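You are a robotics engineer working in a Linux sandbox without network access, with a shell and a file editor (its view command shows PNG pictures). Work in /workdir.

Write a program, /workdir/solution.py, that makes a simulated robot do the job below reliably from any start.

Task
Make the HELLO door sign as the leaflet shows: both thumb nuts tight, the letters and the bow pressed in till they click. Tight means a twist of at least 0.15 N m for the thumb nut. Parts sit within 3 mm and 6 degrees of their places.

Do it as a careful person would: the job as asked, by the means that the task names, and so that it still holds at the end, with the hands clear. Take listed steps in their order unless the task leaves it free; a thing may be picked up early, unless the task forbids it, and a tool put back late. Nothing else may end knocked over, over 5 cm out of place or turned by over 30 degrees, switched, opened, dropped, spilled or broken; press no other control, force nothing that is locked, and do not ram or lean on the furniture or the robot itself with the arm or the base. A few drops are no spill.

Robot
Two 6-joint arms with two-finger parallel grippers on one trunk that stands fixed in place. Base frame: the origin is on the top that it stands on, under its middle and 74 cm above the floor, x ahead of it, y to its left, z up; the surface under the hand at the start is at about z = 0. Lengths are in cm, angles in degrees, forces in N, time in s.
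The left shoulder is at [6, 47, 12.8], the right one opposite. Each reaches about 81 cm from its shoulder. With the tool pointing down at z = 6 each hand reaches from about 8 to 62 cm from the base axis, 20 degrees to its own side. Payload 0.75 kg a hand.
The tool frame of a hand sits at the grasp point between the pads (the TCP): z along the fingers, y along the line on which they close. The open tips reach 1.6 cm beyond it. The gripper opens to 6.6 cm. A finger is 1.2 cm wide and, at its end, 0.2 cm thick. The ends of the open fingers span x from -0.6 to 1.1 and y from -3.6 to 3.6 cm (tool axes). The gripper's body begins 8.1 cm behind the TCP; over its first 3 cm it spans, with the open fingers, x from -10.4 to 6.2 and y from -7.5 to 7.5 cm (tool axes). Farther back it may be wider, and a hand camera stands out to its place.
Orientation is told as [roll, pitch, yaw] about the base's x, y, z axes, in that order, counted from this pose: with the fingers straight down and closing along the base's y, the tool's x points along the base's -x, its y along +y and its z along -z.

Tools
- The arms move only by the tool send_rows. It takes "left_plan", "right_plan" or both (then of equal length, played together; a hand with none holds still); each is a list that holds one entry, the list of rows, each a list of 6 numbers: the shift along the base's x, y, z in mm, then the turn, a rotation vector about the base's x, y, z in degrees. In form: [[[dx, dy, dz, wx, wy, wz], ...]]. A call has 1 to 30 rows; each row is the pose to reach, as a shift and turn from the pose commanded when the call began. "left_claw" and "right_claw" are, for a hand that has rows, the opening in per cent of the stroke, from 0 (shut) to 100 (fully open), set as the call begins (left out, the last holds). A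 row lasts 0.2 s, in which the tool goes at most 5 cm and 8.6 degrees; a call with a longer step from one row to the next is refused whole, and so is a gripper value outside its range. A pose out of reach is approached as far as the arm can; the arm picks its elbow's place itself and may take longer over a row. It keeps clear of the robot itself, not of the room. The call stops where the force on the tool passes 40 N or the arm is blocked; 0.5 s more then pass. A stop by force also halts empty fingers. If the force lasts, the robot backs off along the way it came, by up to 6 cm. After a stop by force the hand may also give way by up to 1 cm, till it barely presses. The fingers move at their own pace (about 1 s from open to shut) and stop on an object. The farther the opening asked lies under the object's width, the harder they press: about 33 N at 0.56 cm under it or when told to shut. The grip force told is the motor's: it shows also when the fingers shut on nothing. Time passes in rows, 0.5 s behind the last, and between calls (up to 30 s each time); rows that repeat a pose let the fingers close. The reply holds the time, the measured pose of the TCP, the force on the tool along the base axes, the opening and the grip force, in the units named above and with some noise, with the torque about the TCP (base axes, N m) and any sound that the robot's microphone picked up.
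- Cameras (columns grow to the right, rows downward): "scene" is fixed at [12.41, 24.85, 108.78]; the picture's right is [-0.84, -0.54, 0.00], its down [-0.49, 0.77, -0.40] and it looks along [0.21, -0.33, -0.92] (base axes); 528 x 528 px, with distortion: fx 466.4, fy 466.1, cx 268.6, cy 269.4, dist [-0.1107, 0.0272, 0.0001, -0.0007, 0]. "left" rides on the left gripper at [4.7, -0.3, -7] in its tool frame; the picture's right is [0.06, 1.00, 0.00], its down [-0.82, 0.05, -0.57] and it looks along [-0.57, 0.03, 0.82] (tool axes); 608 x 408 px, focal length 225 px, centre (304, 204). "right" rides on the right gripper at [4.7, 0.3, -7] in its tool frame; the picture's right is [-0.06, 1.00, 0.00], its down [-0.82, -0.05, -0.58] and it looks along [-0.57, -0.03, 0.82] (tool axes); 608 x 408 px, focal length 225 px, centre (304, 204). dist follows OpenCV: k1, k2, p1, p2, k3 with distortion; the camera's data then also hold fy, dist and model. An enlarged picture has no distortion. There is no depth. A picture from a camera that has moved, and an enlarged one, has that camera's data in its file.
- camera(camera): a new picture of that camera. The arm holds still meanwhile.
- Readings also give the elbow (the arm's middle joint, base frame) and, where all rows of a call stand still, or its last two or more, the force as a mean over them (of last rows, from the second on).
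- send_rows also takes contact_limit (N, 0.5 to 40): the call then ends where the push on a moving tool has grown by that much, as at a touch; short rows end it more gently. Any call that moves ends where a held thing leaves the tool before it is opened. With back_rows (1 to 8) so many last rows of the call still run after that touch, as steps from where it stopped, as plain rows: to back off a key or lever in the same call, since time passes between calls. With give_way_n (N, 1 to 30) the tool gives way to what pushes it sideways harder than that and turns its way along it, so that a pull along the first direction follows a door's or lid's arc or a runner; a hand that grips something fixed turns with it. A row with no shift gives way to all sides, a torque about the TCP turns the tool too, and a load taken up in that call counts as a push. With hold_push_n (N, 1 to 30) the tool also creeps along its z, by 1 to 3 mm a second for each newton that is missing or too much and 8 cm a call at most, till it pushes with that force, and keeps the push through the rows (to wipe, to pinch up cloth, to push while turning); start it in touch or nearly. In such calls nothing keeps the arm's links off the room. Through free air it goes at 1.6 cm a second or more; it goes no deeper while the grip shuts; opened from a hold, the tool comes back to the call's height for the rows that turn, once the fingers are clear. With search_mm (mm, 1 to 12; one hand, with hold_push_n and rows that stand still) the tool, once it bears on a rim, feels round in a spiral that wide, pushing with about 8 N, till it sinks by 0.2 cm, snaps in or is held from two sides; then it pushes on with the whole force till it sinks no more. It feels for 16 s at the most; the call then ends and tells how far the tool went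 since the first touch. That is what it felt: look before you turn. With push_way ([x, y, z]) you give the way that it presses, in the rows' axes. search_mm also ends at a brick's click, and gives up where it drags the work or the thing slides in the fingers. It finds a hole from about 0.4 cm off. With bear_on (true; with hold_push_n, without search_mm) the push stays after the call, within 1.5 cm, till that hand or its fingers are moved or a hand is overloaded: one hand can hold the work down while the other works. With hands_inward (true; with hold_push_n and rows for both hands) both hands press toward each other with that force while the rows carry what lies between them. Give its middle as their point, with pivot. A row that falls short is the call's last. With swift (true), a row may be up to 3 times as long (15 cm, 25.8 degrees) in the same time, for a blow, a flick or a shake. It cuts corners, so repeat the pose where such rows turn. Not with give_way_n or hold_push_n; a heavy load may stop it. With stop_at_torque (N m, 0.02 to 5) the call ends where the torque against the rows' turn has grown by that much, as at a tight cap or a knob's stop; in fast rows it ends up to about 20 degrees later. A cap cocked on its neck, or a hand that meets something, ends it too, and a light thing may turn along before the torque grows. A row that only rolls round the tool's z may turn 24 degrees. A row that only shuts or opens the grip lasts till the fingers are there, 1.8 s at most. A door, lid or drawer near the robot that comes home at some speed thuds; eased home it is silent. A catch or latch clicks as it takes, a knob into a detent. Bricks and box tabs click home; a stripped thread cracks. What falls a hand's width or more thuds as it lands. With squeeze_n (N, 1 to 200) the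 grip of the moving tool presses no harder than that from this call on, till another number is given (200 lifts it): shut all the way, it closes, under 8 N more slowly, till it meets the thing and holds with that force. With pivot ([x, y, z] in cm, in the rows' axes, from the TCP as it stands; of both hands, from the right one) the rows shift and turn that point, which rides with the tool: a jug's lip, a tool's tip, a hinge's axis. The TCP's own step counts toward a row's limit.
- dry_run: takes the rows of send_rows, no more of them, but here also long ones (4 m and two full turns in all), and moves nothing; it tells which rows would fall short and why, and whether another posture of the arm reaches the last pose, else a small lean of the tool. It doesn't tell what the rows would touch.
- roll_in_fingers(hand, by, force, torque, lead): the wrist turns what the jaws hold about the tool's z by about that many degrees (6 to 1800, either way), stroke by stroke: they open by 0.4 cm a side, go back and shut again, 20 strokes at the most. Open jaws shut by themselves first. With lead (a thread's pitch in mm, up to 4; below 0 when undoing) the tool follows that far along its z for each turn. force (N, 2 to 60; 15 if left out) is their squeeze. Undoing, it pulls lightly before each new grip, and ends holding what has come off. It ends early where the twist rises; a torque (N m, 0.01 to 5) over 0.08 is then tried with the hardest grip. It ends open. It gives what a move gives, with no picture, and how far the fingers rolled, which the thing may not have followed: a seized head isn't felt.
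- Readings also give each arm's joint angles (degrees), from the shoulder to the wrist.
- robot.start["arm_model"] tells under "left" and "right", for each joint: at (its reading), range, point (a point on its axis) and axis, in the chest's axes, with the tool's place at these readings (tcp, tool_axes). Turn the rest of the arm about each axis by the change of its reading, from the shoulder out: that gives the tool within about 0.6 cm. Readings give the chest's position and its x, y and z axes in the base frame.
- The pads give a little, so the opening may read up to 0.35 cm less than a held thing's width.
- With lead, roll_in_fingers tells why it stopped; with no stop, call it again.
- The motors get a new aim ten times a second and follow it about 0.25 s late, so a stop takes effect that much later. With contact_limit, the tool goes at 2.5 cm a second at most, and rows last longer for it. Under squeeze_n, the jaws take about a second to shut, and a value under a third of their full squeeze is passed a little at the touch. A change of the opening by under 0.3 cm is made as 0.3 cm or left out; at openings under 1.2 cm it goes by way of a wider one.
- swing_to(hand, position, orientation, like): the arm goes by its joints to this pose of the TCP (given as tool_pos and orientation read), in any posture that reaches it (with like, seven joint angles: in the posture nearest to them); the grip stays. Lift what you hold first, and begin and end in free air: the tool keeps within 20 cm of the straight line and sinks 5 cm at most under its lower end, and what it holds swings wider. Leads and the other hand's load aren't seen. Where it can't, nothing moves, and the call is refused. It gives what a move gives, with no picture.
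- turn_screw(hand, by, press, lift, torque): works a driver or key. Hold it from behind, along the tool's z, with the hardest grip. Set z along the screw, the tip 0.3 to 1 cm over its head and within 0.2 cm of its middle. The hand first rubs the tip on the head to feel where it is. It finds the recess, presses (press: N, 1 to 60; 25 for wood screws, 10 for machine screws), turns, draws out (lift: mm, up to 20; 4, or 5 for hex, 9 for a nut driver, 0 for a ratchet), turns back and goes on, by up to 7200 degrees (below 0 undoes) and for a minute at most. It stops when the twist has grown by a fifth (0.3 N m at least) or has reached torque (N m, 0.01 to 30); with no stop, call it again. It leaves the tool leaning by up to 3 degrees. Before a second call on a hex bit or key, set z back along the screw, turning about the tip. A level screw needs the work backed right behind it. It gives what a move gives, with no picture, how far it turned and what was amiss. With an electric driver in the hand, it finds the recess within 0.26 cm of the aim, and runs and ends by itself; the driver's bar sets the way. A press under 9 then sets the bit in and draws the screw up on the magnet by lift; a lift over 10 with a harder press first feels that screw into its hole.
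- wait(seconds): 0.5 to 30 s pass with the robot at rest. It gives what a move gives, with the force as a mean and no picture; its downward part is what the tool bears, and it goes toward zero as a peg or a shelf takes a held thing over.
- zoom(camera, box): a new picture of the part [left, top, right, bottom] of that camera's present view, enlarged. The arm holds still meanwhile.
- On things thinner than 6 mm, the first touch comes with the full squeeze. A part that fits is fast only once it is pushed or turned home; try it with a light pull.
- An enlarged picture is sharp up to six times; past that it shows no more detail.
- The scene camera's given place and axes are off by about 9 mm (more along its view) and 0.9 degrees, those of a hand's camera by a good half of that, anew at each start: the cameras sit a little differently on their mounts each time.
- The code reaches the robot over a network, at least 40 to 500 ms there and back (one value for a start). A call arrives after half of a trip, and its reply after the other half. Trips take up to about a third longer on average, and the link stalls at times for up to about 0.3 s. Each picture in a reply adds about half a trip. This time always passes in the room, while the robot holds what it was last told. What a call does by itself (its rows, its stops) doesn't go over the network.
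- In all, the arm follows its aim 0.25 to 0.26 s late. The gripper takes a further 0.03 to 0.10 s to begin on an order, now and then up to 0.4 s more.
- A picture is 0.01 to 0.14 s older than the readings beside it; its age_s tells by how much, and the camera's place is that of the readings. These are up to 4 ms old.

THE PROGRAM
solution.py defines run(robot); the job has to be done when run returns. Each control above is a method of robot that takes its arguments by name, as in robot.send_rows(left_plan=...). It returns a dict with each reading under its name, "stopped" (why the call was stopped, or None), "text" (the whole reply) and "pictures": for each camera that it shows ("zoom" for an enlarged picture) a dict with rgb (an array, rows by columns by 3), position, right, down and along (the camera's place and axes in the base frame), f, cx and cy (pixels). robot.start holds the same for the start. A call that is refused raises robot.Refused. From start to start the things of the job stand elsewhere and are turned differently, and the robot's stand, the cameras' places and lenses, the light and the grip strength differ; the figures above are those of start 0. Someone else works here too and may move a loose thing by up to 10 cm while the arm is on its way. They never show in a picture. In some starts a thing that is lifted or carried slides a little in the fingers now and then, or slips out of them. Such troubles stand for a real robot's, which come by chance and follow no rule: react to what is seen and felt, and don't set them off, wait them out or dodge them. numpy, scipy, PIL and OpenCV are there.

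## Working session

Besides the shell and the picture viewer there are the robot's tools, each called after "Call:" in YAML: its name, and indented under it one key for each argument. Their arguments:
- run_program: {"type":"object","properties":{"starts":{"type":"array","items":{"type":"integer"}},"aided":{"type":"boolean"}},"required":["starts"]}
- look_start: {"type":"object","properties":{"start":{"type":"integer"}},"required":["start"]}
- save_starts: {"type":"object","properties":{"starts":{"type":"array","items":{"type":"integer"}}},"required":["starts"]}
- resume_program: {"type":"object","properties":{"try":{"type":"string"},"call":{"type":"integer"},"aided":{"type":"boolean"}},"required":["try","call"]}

Start 0 reads:
time: 0.0
left_tool_pos: [39.7, 46.96, 28.23]
left_orientation: [0.1, 0.6, 0.1]
left_ft_force: [-0.2, -0.1, -0.2]
left_wrist_torque: [-0.03, 0.01, 0.01]
left_opening: 6.6
left_finger_force: 0.1
left_joint angles: [0.1, -3.1, 0.0, 83.3, -0.1, 100.5, 0.1]
left_elbow: [10.38, 46.99, 43.11]
right_tool_pos: [33.9, -38.92, 28.8]
right_orientation: [-0.2, 0.5, 0.1]
right_ft_force: [-0.2, -0.3, 0.5]
right_wrist_torque: [0.0, 0.01, -0.03]
right_opening: 6.6
right_finger_force: 0.1
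right_joint angles: [16.2, -11.8, 0.0, 91.4, -0.1, 100.9, 16.0]
right_elbow: [5.71, -47.1, 43.41]
chest position: [0.0, 0.02, 12.78]
chest axes: [[1.0, -0.0002, 0.0], [0.0002, 1.0, 0.0], [0.0, 0.0, 1.0]]
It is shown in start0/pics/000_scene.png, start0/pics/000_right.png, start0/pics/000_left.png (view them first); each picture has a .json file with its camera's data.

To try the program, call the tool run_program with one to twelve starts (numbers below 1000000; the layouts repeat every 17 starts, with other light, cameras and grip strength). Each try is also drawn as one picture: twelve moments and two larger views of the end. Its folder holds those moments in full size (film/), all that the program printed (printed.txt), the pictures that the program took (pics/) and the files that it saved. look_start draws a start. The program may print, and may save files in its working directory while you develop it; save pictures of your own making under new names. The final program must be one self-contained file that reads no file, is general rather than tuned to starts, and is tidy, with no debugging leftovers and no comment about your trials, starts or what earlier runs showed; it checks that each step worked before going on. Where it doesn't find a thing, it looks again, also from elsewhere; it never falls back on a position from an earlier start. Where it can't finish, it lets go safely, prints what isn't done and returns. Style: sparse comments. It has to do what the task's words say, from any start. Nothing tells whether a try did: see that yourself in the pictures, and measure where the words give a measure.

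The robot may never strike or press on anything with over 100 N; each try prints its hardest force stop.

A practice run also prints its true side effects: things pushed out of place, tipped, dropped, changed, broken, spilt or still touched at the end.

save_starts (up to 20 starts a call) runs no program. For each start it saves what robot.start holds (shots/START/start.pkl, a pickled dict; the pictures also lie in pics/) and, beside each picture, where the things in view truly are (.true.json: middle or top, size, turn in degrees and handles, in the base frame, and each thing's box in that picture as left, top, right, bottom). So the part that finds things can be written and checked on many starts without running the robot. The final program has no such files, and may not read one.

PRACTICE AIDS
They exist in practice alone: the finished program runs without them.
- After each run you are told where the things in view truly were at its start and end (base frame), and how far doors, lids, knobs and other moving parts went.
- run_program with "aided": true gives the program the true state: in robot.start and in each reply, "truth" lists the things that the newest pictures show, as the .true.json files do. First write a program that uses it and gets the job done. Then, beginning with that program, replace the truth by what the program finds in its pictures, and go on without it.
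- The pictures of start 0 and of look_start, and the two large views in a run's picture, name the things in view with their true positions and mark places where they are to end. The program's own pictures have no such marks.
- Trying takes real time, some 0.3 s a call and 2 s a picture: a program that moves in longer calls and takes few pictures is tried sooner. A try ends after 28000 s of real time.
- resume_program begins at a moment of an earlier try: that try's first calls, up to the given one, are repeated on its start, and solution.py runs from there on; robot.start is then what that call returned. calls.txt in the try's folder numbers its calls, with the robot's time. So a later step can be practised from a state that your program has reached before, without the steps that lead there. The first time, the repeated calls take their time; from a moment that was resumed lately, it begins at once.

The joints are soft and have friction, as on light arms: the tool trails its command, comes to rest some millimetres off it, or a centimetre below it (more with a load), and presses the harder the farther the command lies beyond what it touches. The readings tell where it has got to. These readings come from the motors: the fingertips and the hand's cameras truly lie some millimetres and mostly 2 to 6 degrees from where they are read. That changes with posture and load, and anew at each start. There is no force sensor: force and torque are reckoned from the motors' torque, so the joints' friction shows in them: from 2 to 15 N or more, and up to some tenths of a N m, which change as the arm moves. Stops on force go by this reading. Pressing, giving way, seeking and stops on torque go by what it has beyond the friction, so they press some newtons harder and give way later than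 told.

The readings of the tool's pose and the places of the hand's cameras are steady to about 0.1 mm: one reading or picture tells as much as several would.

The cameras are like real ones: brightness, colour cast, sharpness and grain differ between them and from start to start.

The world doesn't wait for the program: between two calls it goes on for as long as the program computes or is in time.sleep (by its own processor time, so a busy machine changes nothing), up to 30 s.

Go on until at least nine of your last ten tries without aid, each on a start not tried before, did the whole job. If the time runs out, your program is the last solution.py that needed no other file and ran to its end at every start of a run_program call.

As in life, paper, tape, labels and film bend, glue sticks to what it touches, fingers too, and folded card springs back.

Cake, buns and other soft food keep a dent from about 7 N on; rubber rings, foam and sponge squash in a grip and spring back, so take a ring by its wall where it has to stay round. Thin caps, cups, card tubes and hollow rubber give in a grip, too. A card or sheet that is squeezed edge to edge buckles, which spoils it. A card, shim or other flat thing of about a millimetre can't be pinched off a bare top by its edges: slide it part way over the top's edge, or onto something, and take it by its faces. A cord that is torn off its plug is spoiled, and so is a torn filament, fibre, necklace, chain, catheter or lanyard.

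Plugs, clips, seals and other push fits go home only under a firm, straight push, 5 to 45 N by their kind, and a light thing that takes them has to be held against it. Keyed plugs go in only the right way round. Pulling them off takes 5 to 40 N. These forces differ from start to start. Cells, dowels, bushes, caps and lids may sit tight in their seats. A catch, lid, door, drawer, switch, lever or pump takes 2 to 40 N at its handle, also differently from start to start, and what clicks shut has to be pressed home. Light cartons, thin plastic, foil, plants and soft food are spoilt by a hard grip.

```bash
cd /workdir; ls -laR . | head -50; cat start0/pics/*.json; nproc; free -g; python3 -c "import cv2, scipy, numpy; print(cv2.__version__, scipy.__version__, numpy.__version__)"
```

```text
.:
total 16
drwxr-xr-x  4 agent agent 4096 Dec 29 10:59 .
drwxr-xr-x 22 root  root  4096 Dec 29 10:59 ..
drwxr-xr-x  2 agent agent 4096 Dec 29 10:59 pics
drwxr-xr-x  3 agent agent 4096 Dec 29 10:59 start0

./pics:
total 8
drwxr-xr-x 2 agent agent 4096 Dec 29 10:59 .
drwxr-xr-x 4 agent agent 4096 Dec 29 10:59 ..

./start0:
total 12
drwxr-xr-x 3 agent agent 4096 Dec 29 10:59 .
drwxr-xr-x 4 agent agent 4096 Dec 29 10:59 ..
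drwxr-xr-x 2 agent agent 4096 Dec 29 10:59 pics

./start0/pics:
total 1048
drwxr-xr-x 2 agent agent   4096 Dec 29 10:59 .
drwxr-xr-x 3 agent agent   4096 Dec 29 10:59 ..
-rw-r--r-- 1 agent agent    195 Jan  1  1970 000_left.json
-rw-r--r-- 1 agent agent 285510 Jan  1  1970 000_left.png
-rw-r--r-- 1 agent agent    198 Jan  1  1970 000_right.json
-rw-r--r-- 1 agent agent 347351 Jan  1  1970 000_right.png
-rw-r--r-- 1 agent agent    275 Jan  1  1970 000_scene.json
-rw-r--r-- 1 agent agent 414813 Jan  1  1970 000_scene.png
{"position": [35.01, 46.68, 35.24], "right": [-0.0606, 0.9981, 0.0025], "down": [0.8232, 0.0486, 0.5657], "along": [0.5645, 0.0364, -0.8246], "f": 224.8, "cx": 304.0, "cy": 204.0, "age_s": 0.037}{"position": [29.25, -38.56, 35.81], "right": [0.0586, 0.9983, -0.0041], "down": [0.8213, -0.0459, 0.5686], "along": [0.5674, -0.0366, -0.8227], "f": 224.8, "cx": 304.0, "cy": 204.0, "age_s": 0.017}{"position": [12.41, 24.85, 108.78], "right": [-0.8426, -0.5386, 0.0], "down": [-0.4944, 0.7735, -0.3965], "along": [0.2135, -0.334, -0.9181], "f": 466.4, "cx": 268.6, "cy": 269.4, "fy": 466.1, "dist": [-0.1107, 0.0272, 0.0001, -0.0007, 0], "model": "radial", "age_s": 0.073}2
               total        used        free      shared  buff/cache   available
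Mem:               3           0           3           0           0           3
Swap:              0           0           0
4.12.0 1.16.1 2.3.5
```

View /workdir/start0/pics/000_scene.png

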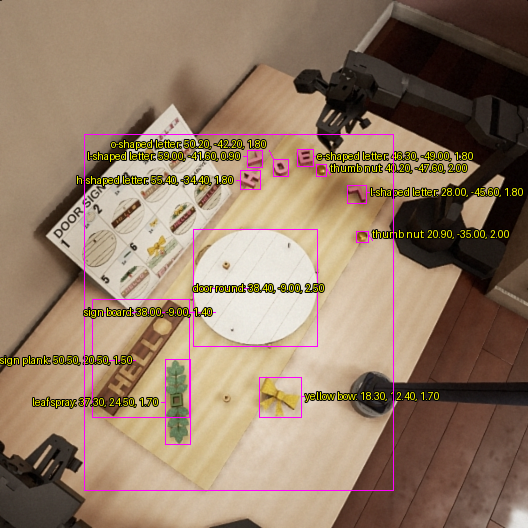

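View /workdir/start0/pics/000_right.png

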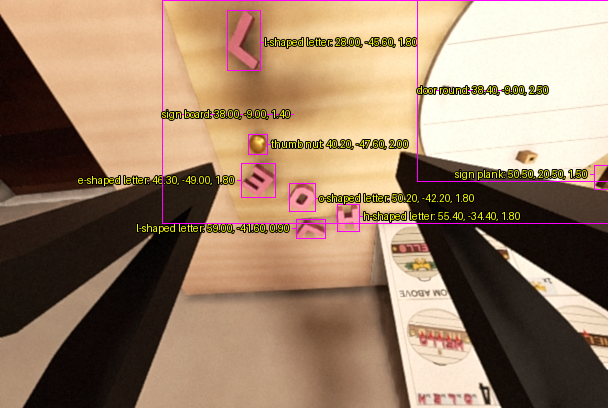

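View /workdir/start0/pics/000_left.png

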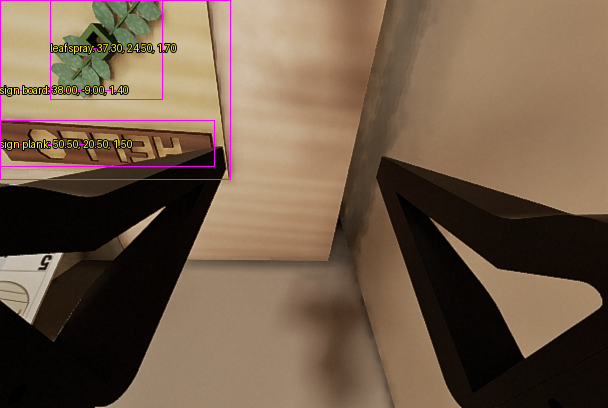

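Call:
save_starts:
  starts: [0,1,2,3,4,5,6,7,8,9,10,11,12,13,14,15,16]

```text
shots/0: start.pkl, pics/000_scene.true.json, pics/000_right.true.json, pics/000_left.true.json
shots/1: start.pkl, pics/000_scene.true.json, pics/000_right.true.json, pics/000_left.true.json
shots/2: start.pkl, pics/000_scene.true.json, pics/000_right.true.json, pics/000_left.true.json
shots/3: start.pkl, pics/000_scene.true.json, pics/000_right.true.json, pics/000_left.true.json
shots/4: start.pkl, pics/000_scene.true.json, pics/000_right.true.json, pics/000_left.true.json
shots/5: start.pkl, pics/000_scene.true.json, pics/000_right.true.json, pics/000_left.true.json
shots/6: start.pkl, pics/000_scene.true.json, pics/000_right.true.json, pics/000_left.true.json
shots/7: start.pkl, pics/000_scene.true.json, pics/000_right.true.json, pics/000_left.true.json
shots/8: start.pkl, pics/000_scene.true.json, pics/000_right.true.json, pics/000_left.true.json
shots/9: start.pkl, pics/000_scene.true.json, pics/000_right.true.json, pics/000_left.true.json
shots/10: start.pkl, pics/000_scene.true.json, pics/000_right.true.json, pics/000_left.true.json
shots/11: start.pkl, pics/000_scene.true.json, pics/000_right.true.json, pics/000_left.true.json
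shots/12: start.pkl, pics/000_scene.true.json, pics/000_right.true.json, pics/000_left.true.json
shots/13: start.pkl, pics/000_scene.true.json, pics/000_right.true.json, pics/000_left.true.json
shots/14: start.pkl, pics/000_scene.true.json, pics/000_right.true.json, pics/000_left.true.json
shots/15: start.pkl, pics/000_scene.true.json, pics/000_right.true.json, pics/000_left.true.json
shots/16: start.pkl, pics/000_scene.true.json, pics/000_right.true.json, pics/000_left.true.json
```

```bash
cd /workdir; cat > solution.py <<'E'
import numpy as np
from PIL import Image
def run(robot):
    print({k:(v if k not in('pictures',) else list(v)) for k,v in robot.start.items()})
    for n,b in enumerate([[40,100,260,320],[40,190,150,300],[110,100,230,220],[90,150,190,250],[190,220,325,355],[85,290,225,430],[230,135,380,255],[150,350,310,450]]):
        r=robot.zoom(camera='scene',box=b)
        p=r['pictures']['zoom']
        print({k:(v if k!='rgb' else v.shape) for k,v in p.items()})
        print(r['text'])
E
```

```text
(no output)
```

Call:
run_program:
  starts: [0]
  aided: true

```text
start 0: the program ran to its end; ended at 2 s after 8 calls; force stops 0; side effects: none; picture: runs/002_start0/film.png
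truly, at the start (base frame, cm): sign plank middle [50.5, 20.5, 1.5], turned -90.0 degrees; leaf spray middle [37.3, 24.5, 1.7], turned -52.0 degrees; thumb nut middle [40.2, -47.6, 2.0], turned 76.0 degrees; thumb nut middle [20.9, -35.0, 2.0], turned 80.0 degrees; h-shaped letter middle [55.4, -34.4, 1.8], turned 94.0 degrees; e-shaped letter middle [46.3, -49.0, 1.8], turned -136.0 degrees; l-shaped letter middle [59.0, -41.6, 0.9], turned -36.0 degrees; l-shaped letter middle [28.0, -45.6, 1.8], turned 47.0 degrees; o-shaped letter middle [50.2, -42.2, 1.8], turned 53.0 degrees; yellow bow middle [18.3, 12.4, 1.7], turned -173.0 degrees; door round middle [38.4, -9.0, 2.5], turned -90.0 degrees; sign board middle [38.0, -9.0, 1.4], turned -90.0 degrees
truly, at the end (base frame, cm): sign plank middle [50.5, 20.5, 1.5], turned -90.0 degrees; leaf spray middle [37.3, 24.5, 1.7], turned -52.0 degrees; thumb nut middle [40.2, -47.6, 2.0], turned 76.0 degrees; thumb nut middle [20.9, -35.0, 2.0], turned 80.0 degrees; h-shaped letter middle [55.4, -34.4, 1.8], turned 94.0 degrees; e-shaped letter middle [46.3, -49.0, 1.8], turned -136.0 degrees; l-shaped letter middle [59.0, -41.6, 0.9], turned -36.0 degrees; l-shaped letter middle [28.0, -45.6, 1.8], turned 47.0 degrees; o-shaped letter middle [50.2, -42.2, 1.8], turned 53.0 degrees; yellow bow middle [18.3, 12.4, 1.7], turned -173.0 degrees; door round middle [38.4, -9.0, 2.5], turned -90.0 degrees; sign board middle [38.0, -9.0, 1.4], turned -90.0 degrees
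0, -0.0017, 0.0079], [-0.0017, 1.0, -0.0036], [-0.0079, -0.0036, -1.0]]}}}
{'position': array([ 12.41,  24.85, 108.78]), 'right': array([-0.8426, -0.5386,  0.    ]), 'down': array([-0.4944,  0.7735, -0.3965]), 'along': array([ 0.2135, -0.334 , -0.9181]), 'f': 1074.4, 'cx': 547.8, 'cy': 407.3, 'age_s': 0.07, 'rgb': (528, 528, 3)}
2.30 times; it has an f, cx and cy of its own
{'position': array([ 12.41,  24.85, 108.78]), 'right': array([-0.8426, -0.5386,  0.    ]), 'down': array([-0.4944,  0.7735, -0.3965]), 'along': array([ 0.2135, -0.334 , -0.9181]), 'f': 2127.4, 'cx': 1072.8, 'cy': 378.9, 'age_s': 0.114, 'rgb': (528, 528, 3)}
4.56 times; it has an f, cx and cy of its own
{'position': array([ 12.41,  24.85, 108.78]), 'right': array([-0.8426, -0.5386,  0.    ]), 'down': array([-0.4944,  0.7735, -0.3965]), 'along': array([ 0.2135, -0.334 , -0.9181]), 'f': 1976.8, 'cx': 691.0, 'cy': 737.9, 'age_s': 0.083, 'rgb': (528, 528, 3)}
4.24 times; it has an f, cx and cy of its own
{'position': array([ 12.41,  24.85, 108.78]), 'right': array([-0.8426, -0.5386,  0.    ]), 'down': array([-0.4944,  0.7735, -0.3965]), 'along': array([ 0.2135, -0.334 , -0.9181]), 'f': 2371.2, 'cx': 928.6, 'cy': 624.2, 'age_s': 0.061, 'rgb': (528, 528, 3)}
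5.08 times; it has an f, cx and cy of its own
{'position': array([ 12.41,  24.85, 108.78]), 'right': array([-0.8426, -0.5386,  0.    ]), 'down': array([-0.4944,  0.7735, -0.3965]), 'along': array([ 0.2135, -0.334 , -0.9181]), 'f': 1812.6, 'cx': 307.4, 'cy': 192.8, 'age_s': 0.096, 'rgb': (528, 528, 3)}
3.89 times; it has an f, cx and cy of its own
{'position': array([ 12.41,  24.85, 108.78]), 'right': array([-0.8426, -0.5386,  0.    ]), 'down': array([-0.4944,  0.7735, -0.3965]), 'along': array([ 0.2135, -0.334 , -0.9181]), 'f': 1693.9, 'cx': 686.4, 'cy': -74.1, 'age_s': 0.074, 'rgb': (528, 528, 3)}
3.63 times; it has an f, cx and cy of its own
{'position': array([ 12.41,  24.85, 108.78]), 'right': array([-0.8426, -0.5386,  0.    ]), 'down': array([-0.4944,  0.7735, -0.3965]), 'along': array([ 0.2135, -0.334 , -0.9181]), 'f': 1618.3, 'cx': 135.1, 'cy': 526.1, 'age_s': 0.062, 'rgb': (528, 528, 3)}
3.47 times; it has an f, cx and cy of its own
{'position': array([ 12.41,  24.85, 108.78]), 'right': array([-0.8426, -0.5386,  0.    ]), 'down': array([-0.4944,  0.7735, -0.3965]), 'along': array([ 0.2135, -0.334 , -0.9181]), 'f': 1505.8, 'cx': 391.6, 'cy': -165.3, 'age_s': 0.107, 'rgb': (528, 528, 3)}
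3.23 times; it has an f, cx and cy of its own
```

```bash
cd /workdir; ls -R runs/002_start0 | head -50; head -c 7000 runs/002_start0/printed.txt; echo; cat shots/0/pics/000_scene.true.json; cat runs/002_start0/calls.txt
```

```text
runs/002_start0:
calls.txt
film
film.png
pics
printed.txt
solution.py

runs/002_start0/film:
00_0s.png
01_0s.png
02_0s.png
03_0s.png
04_0s.png
05_0s.png
06_2s.png
07_2s.png
08_2s.png
09_2s.png
10_2s.png
11_2s.png

runs/002_start0/pics:
000_left.json
000_left.png
000_right.json
000_right.png
000_scene.json
000_scene.png
001_zoom.json
001_zoom.png
002_zoom.json
002_zoom.png
003_zoom.json
003_zoom.png
004_zoom.json
004_zoom.png
005_zoom.json
005_zoom.png
006_zoom.json
006_zoom.png
007_zoom.json
007_zoom.png
008_zoom.json
008_zoom.png
{'stopped': None, 'text': 'time: 0.0\nleft_tool_pos: [39.7, 46.96, 28.23]\nleft_orientation: [0.1, 0.6, 0.1]\nleft_ft_force: [-0.2, -0.1, -0.2]\nleft_wrist_torque: [-0.03, 0.01, 0.01]\nleft_opening: 6.6\nleft_finger_force: 0.1\nleft_joint angles: [0.1, -3.1, 0.0, 83.3, -0.1, 100.5, 0.1]\nleft_elbow: [10.38, 46.99, 43.11]\nright_tool_pos: [33.9, -38.92, 28.8]\nright_orientation: [-0.2, 0.5, 0.1]\nright_ft_force: [-0.2, -0.3, 0.5]\nright_wrist_torque: [0.0, 0.01, -0.03]\nright_opening: 6.6\nright_finger_force: 0.1\nright_joint angles: [16.2, -11.8, 0.0, 91.4, -0.1, 100.9, 16.0]\nright_elbow: [5.71, -47.1, 43.41]\nchest position: [0.0, 0.02, 12.78]\nchest axes: [[1.0, -0.0002, 0.0], [0.0002, 1.0, 0.0], [0.0, 0.0, 1.0]]', 'time': 0.0, 'left_tool_pos': [39.7, 46.96, 28.23], 'left_orientation': [0.1, 0.6, 0.1], 'left_ft_force': [-0.2, -0.1, -0.2], 'left_wrist_torque': [-0.03, 0.01, 0.01], 'left_opening': 6.6, 'left_finger_force': 0.1, 'left_joint angles': [0.1, -3.1, 0.0, 83.3, -0.1, 100.5, 0.1], 'left_elbow': [10.38, 46.99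, 43.11], 'right_tool_pos': [33.9, -38.92, 28.8], 'right_orientation': [-0.2, 0.5, 0.1], 'right_ft_force': [-0.2, -0.3, 0.5], 'right_wrist_torque': [0.0, 0.01, -0.03], 'right_opening': 6.6, 'right_finger_force': 0.1, 'right_joint angles': [16.2, -11.8, 0.0, 91.4, -0.1, 100.9, 16.0], 'right_elbow': [5.71, -47.1, 43.41], 'chest position': [0.0, 0.02, 12.78], 'chest axes': [[1.0, -0.0002, 0.0], [0.0002, 1.0, 0.0], [0.0, 0.0, 1.0]], 'truth': [{'name': 'sign plank', 'centre': [50.5, 20.5, 1.5], 'size': [29.6, 5.8, 1.2], 'yaw': -90.0, 'tilt': 0, 'foot_top_z': [0.9, 2.1]}, {'name': 'leaf spray', 'centre': [37.3, 24.5, 1.7], 'size': [18.8, 5.4, 1.6], 'yaw': -52.0, 'tilt': 0, 'foot_top_z': [0.9, 2.5]}, {'name': 'thumb nut', 'centre': [40.2, -47.6, 2.0], 'size': [2.6, 2.6, 2.2], 'yaw': 76.0, 'tilt': 0, 'foot_top_z': [0.9, 3.1]}, {'name': 'thumb nut', 'centre': [20.9, -35.0, 2.0], 'size': [2.6, 2.6, 2.2], 'yaw': 80.0, 'tilt': 0, 'foot_top_z': [0.9, 3.1]}, {'name': 'h-shaped letter', 'centre': [55.4, -34.4, 1.8], 'size': [3.6, 4.4, 1.7], 'yaw': 94.0, 'tilt': 0, 'foot_top_z': [0.9, 2.6]}, {'name': 'e-shaped letter', 'centre': [46.3, -49.0, 1.8], 'size': [3.6, 4.4, 1.7], 'yaw': -136.0, 'tilt': 0, 'foot_top_z': [0.9, 2.6]}, {'name': 'l-shaped letter', 'centre': [59.0, -41.6, 0.9], 'size': [3.6, 4.4, 1.7], 'yaw': -36.0, 'tilt': 0, 'foot_top_z': [0.0, 1.7]}, {'name': 'l-shaped letter', 'centre': [28.0, -45.6, 1.8], 'size': [3.6, 4.4, 1.7], 'yaw': 47.0, 'tilt': 0, 'foot_top_z': [0.9, 2.6]}, {'name': 'o-shaped letter', 'centre': [50.2, -42.2, 1.8], 'size': [3.6, 4.4, 1.7], 'yaw': 53.0, 'tilt': 0, 'foot_top_z': [0.9, 2.6]}, {'name': 'yellow bow', 'centre': [18.3, 12.4, 1.7], 'size': [9.2, 6.8, 3.7], 'yaw': -173.0, 'tilt': 24, 'foot_top_z': [-1.8, 5.3]}, {'name': 'door round', 'centre': [38.4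, -9.0, 2.5], 'size': [31.0, 32.8, 3.4], 'yaw': -90.0, 'tilt': 0, 'foot_top_z': [0.8, 4.2]}, {'name': 'sign board', 'centre': [38.0, -9.0, 1.4], 'size': [92.0, 35.0, 2.7], 'yaw': -90.0, 'tilt': 0, 'foot_top_z': [0.0, 2.7]}], 'pictures': ['scene', 'right', 'left'], 'arm_model': {'left': {'at': [0.11, -3.05, 0.0, 83.26, -0.09, 100.48, 0.12], 'range': [[-175.0, 175.0], [-104.0, 70.0], [0.0, 0.0], [2.0, 178.0], [-175.0, 175.0], [-105.0, 126.0], [-175.0, 175.0]], 'point': [[6.0, 47.0, -4.8], [6.0, 47.0, 0.0], [6.0, 47.0, 0.0], [10.35, 46.99, 30.28], [30.06, 46.95, 33.68], [39.91, 46.94, 35.38], [39.79, 46.95, 24.91]], 'axis': [[0.0, 0.0, -1.0], [0.0019, 1.0, 0.0], [0.0, 0.0, 0.0], [0.0019, 1.0, 0.0], [-0.9854, 0.0019, -0.1701], [0.0016, 1.0, 0.0016], [0.0119, -0.0016, 0.9999]], 'slides': [False, False, False, False, False, False, False], 'tcp': [39.68, 46.97, 15.41], 'tool_axes': [[-0.9999, -0.0013, 0.0111], [-0.0013, 1.0, 0.0016], [-0.0111, 0.0016, -0.9999]]}, 'right': {'at': [16.18, -11.75, 0.0, 91.43, -0.06, 100.85, 16.02], 'range': [[-175.0, 175.0], [-104.0, 70.0], [0.0, 0.0], [2.0, 178.0], [-175.0, 175.0], [-105.0, 126.0], [-175.0, 175.0]], 'point': [[6.0, -47.0, -4.8], [6.0, -47.0, 0.0], [6.0, -47.0, 0.0], [5.73, -47.08, 30.59], [24.63, -41.6, 34.17], [34.08, -38.86, 35.96], [33.99, -38.89, 25.49]], 'axis': [[0.0, 0.0, 1.0], [-0.2786, 0.9604, 0.0], [0.0, 0.0, 0.0], [-0.2786, 0.9604, 0.0], [0.9449, 0.2741, 0.1791], [-0.2784, 0.9605, -0.0011], [-0.0087, -0.0036, -1.0]], 'slides': [False, False, False, False, False, False, False], 'tcp': [33.91, -38.93, 15.99], 'tool_axes': [[-1.0, -0.0017, 0.0079], [-0.0017, 1.0, -0.0036], [-0.0079, -0.0036, -1.0]]}}}
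{'position': array([ 12.41,  24.85, 108.78]), 'right': array([-0.8426, -0.5386,  0.    ]), 'down': array([-0.4944,  0.7735, -0.3965]), 'along': array([ 0.2135, -0.334 , -0.9181]), 'f': 1074.4, 'cx': 547.8, 'cy': 407.3, 'age_s': 0.07, 'rgb': (528, 528, 3)}
2.30 times; it has an f, cx and cy of its own
{'position': array([ 12.41,  24.85, 108.78]), 'right': array([-0.8426, -0.5386,  0.    ]), 'down': array([-0.4944,  0.7735, -0.3965]), 'along': array([ 0.2135, -0.334 , -0.9181]), 'f': 2127.4, 'cx': 1072.8, 'cy': 378.9, 'age_s': 0.114, 'rgb': (528, 528, 3)}
4.56 times; it has an f, cx and cy of its own
{'position': array([ 12.41,  24.85, 108.78]), 'right': array([-0.8426, -0.5386,  0.    ]), 'down': array([-0.4944,  0.7735, -0.3965]), 'along': array([ 0.2135, -0.334 , -0.9181]), 'f': 1976.8, 'cx': 691.0, 'cy': 737.9, 'age_s': 0.083, 'rgb': (528, 528, 3)}
4.24 times; it has an f, cx and cy of its own
{'position': array([ 12.41,  24.85, 108.78]), 'right': array([-0.8426, -0.5386,  0.    ]), 'down': array([-0.4944,  0.7735, -0.3965]), 'along': array([ 0.2135, -0.334 , -0.9181]), 'f': 2371.2, 'cx': 928.6, 'cy': 624.2, 'age_s': 0.061, 'rgb': (528, 528, 3)}
5.08 times; it has an f, cx and cy of its own
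{'position': array([ 12.41,  24.85, 108.78]), 'right': array([-0.8426, -0.5386,  0.    ]), 'down': array([-0.4944,  0.7735, -0.3965]), 'along': array([ 0.2135, -0.334 , -0.9181]), 'f': 1812.6, 'cx': 307.4, 'cy': 192.8, 'age_s': 0.096, 'rgb': (528, 528, 3)}
3.89 times; it has an f, cx and cy of its own
{'position': array([ 12.41,  24.85, 108.78]), 'right': array([-0.8426, -0.5386,  0.    ]), 'down': array([-0.4944,  0.7735, -0.3965]), 'along': array([ 0.2135, -0.334 , -0.9181]), 'f': 1693.9, 'cx': 686.4, 'cy': -74.1, 'age_s': 0.074, 'rgb': (528, 528, 3)}
3.63 times; it has an f, cx and cy of its own
{'position': array([ 12.41,  24.85, 108.78]), 'right': array([-0.8426, -0.5386,  0.    ]), 'down': array([-0.4944,  0.7735, -0.3965]), 'along': array([ 0.2135, -0.334 , -0.9181]), 'f': 1618.3, 'cx': 135.1, 'cy': 526.1, 'age_s': 0.062, 'rgb': (528, 528, 3)}
3.47 times; it has an f, cx and cy of its own
{'position': array([ 12.41,  24.85, 108.78]), 'right': array([-0.8426, -0.5386,  0.    ]), 'down': array([-0.4944,  0.7735, -0.3965]), 'along': array([ 0.2135, -0.334 , -0.9181]), 'f': 1505.8, 'cx': 391.6, 'cy': -165.3, 'age_s': 0.107, 'rgb': (528, 528, 3)}
3.23 times; it has an f, cx and cy of its own

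{"time_s": 0.0, "things": [{"name": "sign plank", "centre": [50.5, 20.5, 1.5], "size": [29.6, 5.8, 1.2], "yaw": -90.0, "tilt": 0, "foot_top_z": [0.9, 2.1], "box": [92, 299, 189, 417]}, {"name": "leaf spray", "centre": [37.3, 24.5, 1.7], "size": [18.8, 5.4, 1.6], "yaw": -52.0, "tilt": 0, "foot_top_z": [0.9, 2.5], "box": [165, 359, 190, 444]}, {"name": "thumb nut", "centre": [40.2, -47.6, 2.0], "size": [2.6, 2.6, 2.2], "yaw": 76.0, "tilt": 0, "foot_top_z": [0.9, 3.1], "box": [316, 164, 326, 176]}, {"name": "thumb nut", "centre": [20.9, -35.0, 2.0], "size": [2.6, 2.6, 2.2], "yaw": 80.0, "tilt": 0, "foot_top_z": [0.9, 3.1], "box": [356, 231, 368, 242]}, {"name": "h-shaped letter", "centre": [55.4, -34.4, 1.8], "size": [3.6, 4.4, 1.7], "yaw": 94.0, "tilt": 0, "foot_top_z": [0.9, 2.6], "box": [240, 170, 260, 189]}, {"name": "e-shaped letter", "centre": [46.3, -49.0, 1.8], "size": [3.6, 4.4, 1.7], "yaw": -136.0, "tilt": 0, "foot_top_z": [0.9, 2.6], "box": [297, 149, 313, 166]}, {"name": "l-shaped letter", "centre": [59.0, -41.6, 0.9], "size": [3.6, 4.4, 1.7], "yaw": -36.0, "tilt": 0, "foot_top_z": [0.0, 1.7], "box": [247, 150, 262, 167]}, {"name": "l-shaped letter", "centre": [28.0, -45.6, 1.8], "size": [3.6, 4.4, 1.7], "yaw": 47.0, "tilt": 0, "foot_top_z": [0.9, 2.6], "box": [347, 185, 366, 203]}, {"name": "o-shaped letter", "centre": [50.2, -42.2, 1.8], "size": [3.6, 4.4, 1.7], "yaw": 53.0, "tilt": 0, "foot_top_z": [0.9, 2.6], "box": [273, 159, 288, 176]}, {"name": "yellow bow", "centre": [18.3, 12.4, 1.7], "size": [9.2, 6.8, 3.7], "yaw": -173.0, "tilt": 24, "foot_top_z": [-1.8, 5.3], "box": [259, 377, 301, 417]}, {"name": "door round", "centre": [38.4, -9.0, 2.5], "size": [31.0, 32.8, 3.4], "yaw": -90.0, "tilt": 0, "foot_top_z": [0.8, 4.2], "box": [193, 229, 317, 346]}, {"name":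 "sign board", "centre": [38.0, -9.0, 1.4], "size": [92.0, 35.0, 2.7], "yaw": -90.0, "tilt": 0, "foot_top_z": [0.0, 2.7], "box": [84, 134, 393, 490]}]}1 0.1 s zoom
2 0.4 s zoom
3 0.7 s zoom
4 1.1 s zoom
5 1.4 s zoom
6 1.7 s zoom
7 2.0 s zoom
8 2.3 s zoom
```

```bash
cd /workdir; mkdir -p v; cat > mont.py <<'E'
import sys
from PIL import Image, ImageDraw
def mont(files, out, cols=2, scale=1.0, labels=True):
    ims=[Image.open(f).convert('RGB') if isinstance(f,str) else Image.fromarray(f) for f in files]
    ims=[i.resize((int(i.width*scale),int(i.height*scale)),Image.LANCZOS) for i in ims]
    w=max(i.width for i in ims);h=max(i.height for i in ims)
    rows=(len(ims)+cols-1)//cols
    M=Image.new('RGB',(w*cols,h*rows))
    for k,i in enumerate(ims):
        M.paste(i,((k%cols)*w,(k//cols)*h))
        if labels and isinstance(files[k],str): ImageDraw.Draw(M).text(((k%cols)*w+3,(k//cols)*h+3),'/'.join(files[k].split('/')[-3:]),fill=(0,255,255))
    M.save(out)
if __name__=='__main__':
    mont(sys.argv[4:],sys.argv[1],int(sys.argv[2]),float(sys.argv[3]))
E
python3 - <<'E'
from PIL import Image
for n in (1,2,3,4):
    i=Image.open(f'/workdir/runs/002_start0/pics/00{n}_zoom.png').resize((1056,1056),Image.LANCZOS).rotate(-45,Image.BICUBIC,expand=False); i.save(f'/workdir/v/l{n}.png')
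E
python3 mont.py v/m.png 2 1.3 runs/002_start0/pics/00[5-8]_zoom.png
```

```text
(no output)
```

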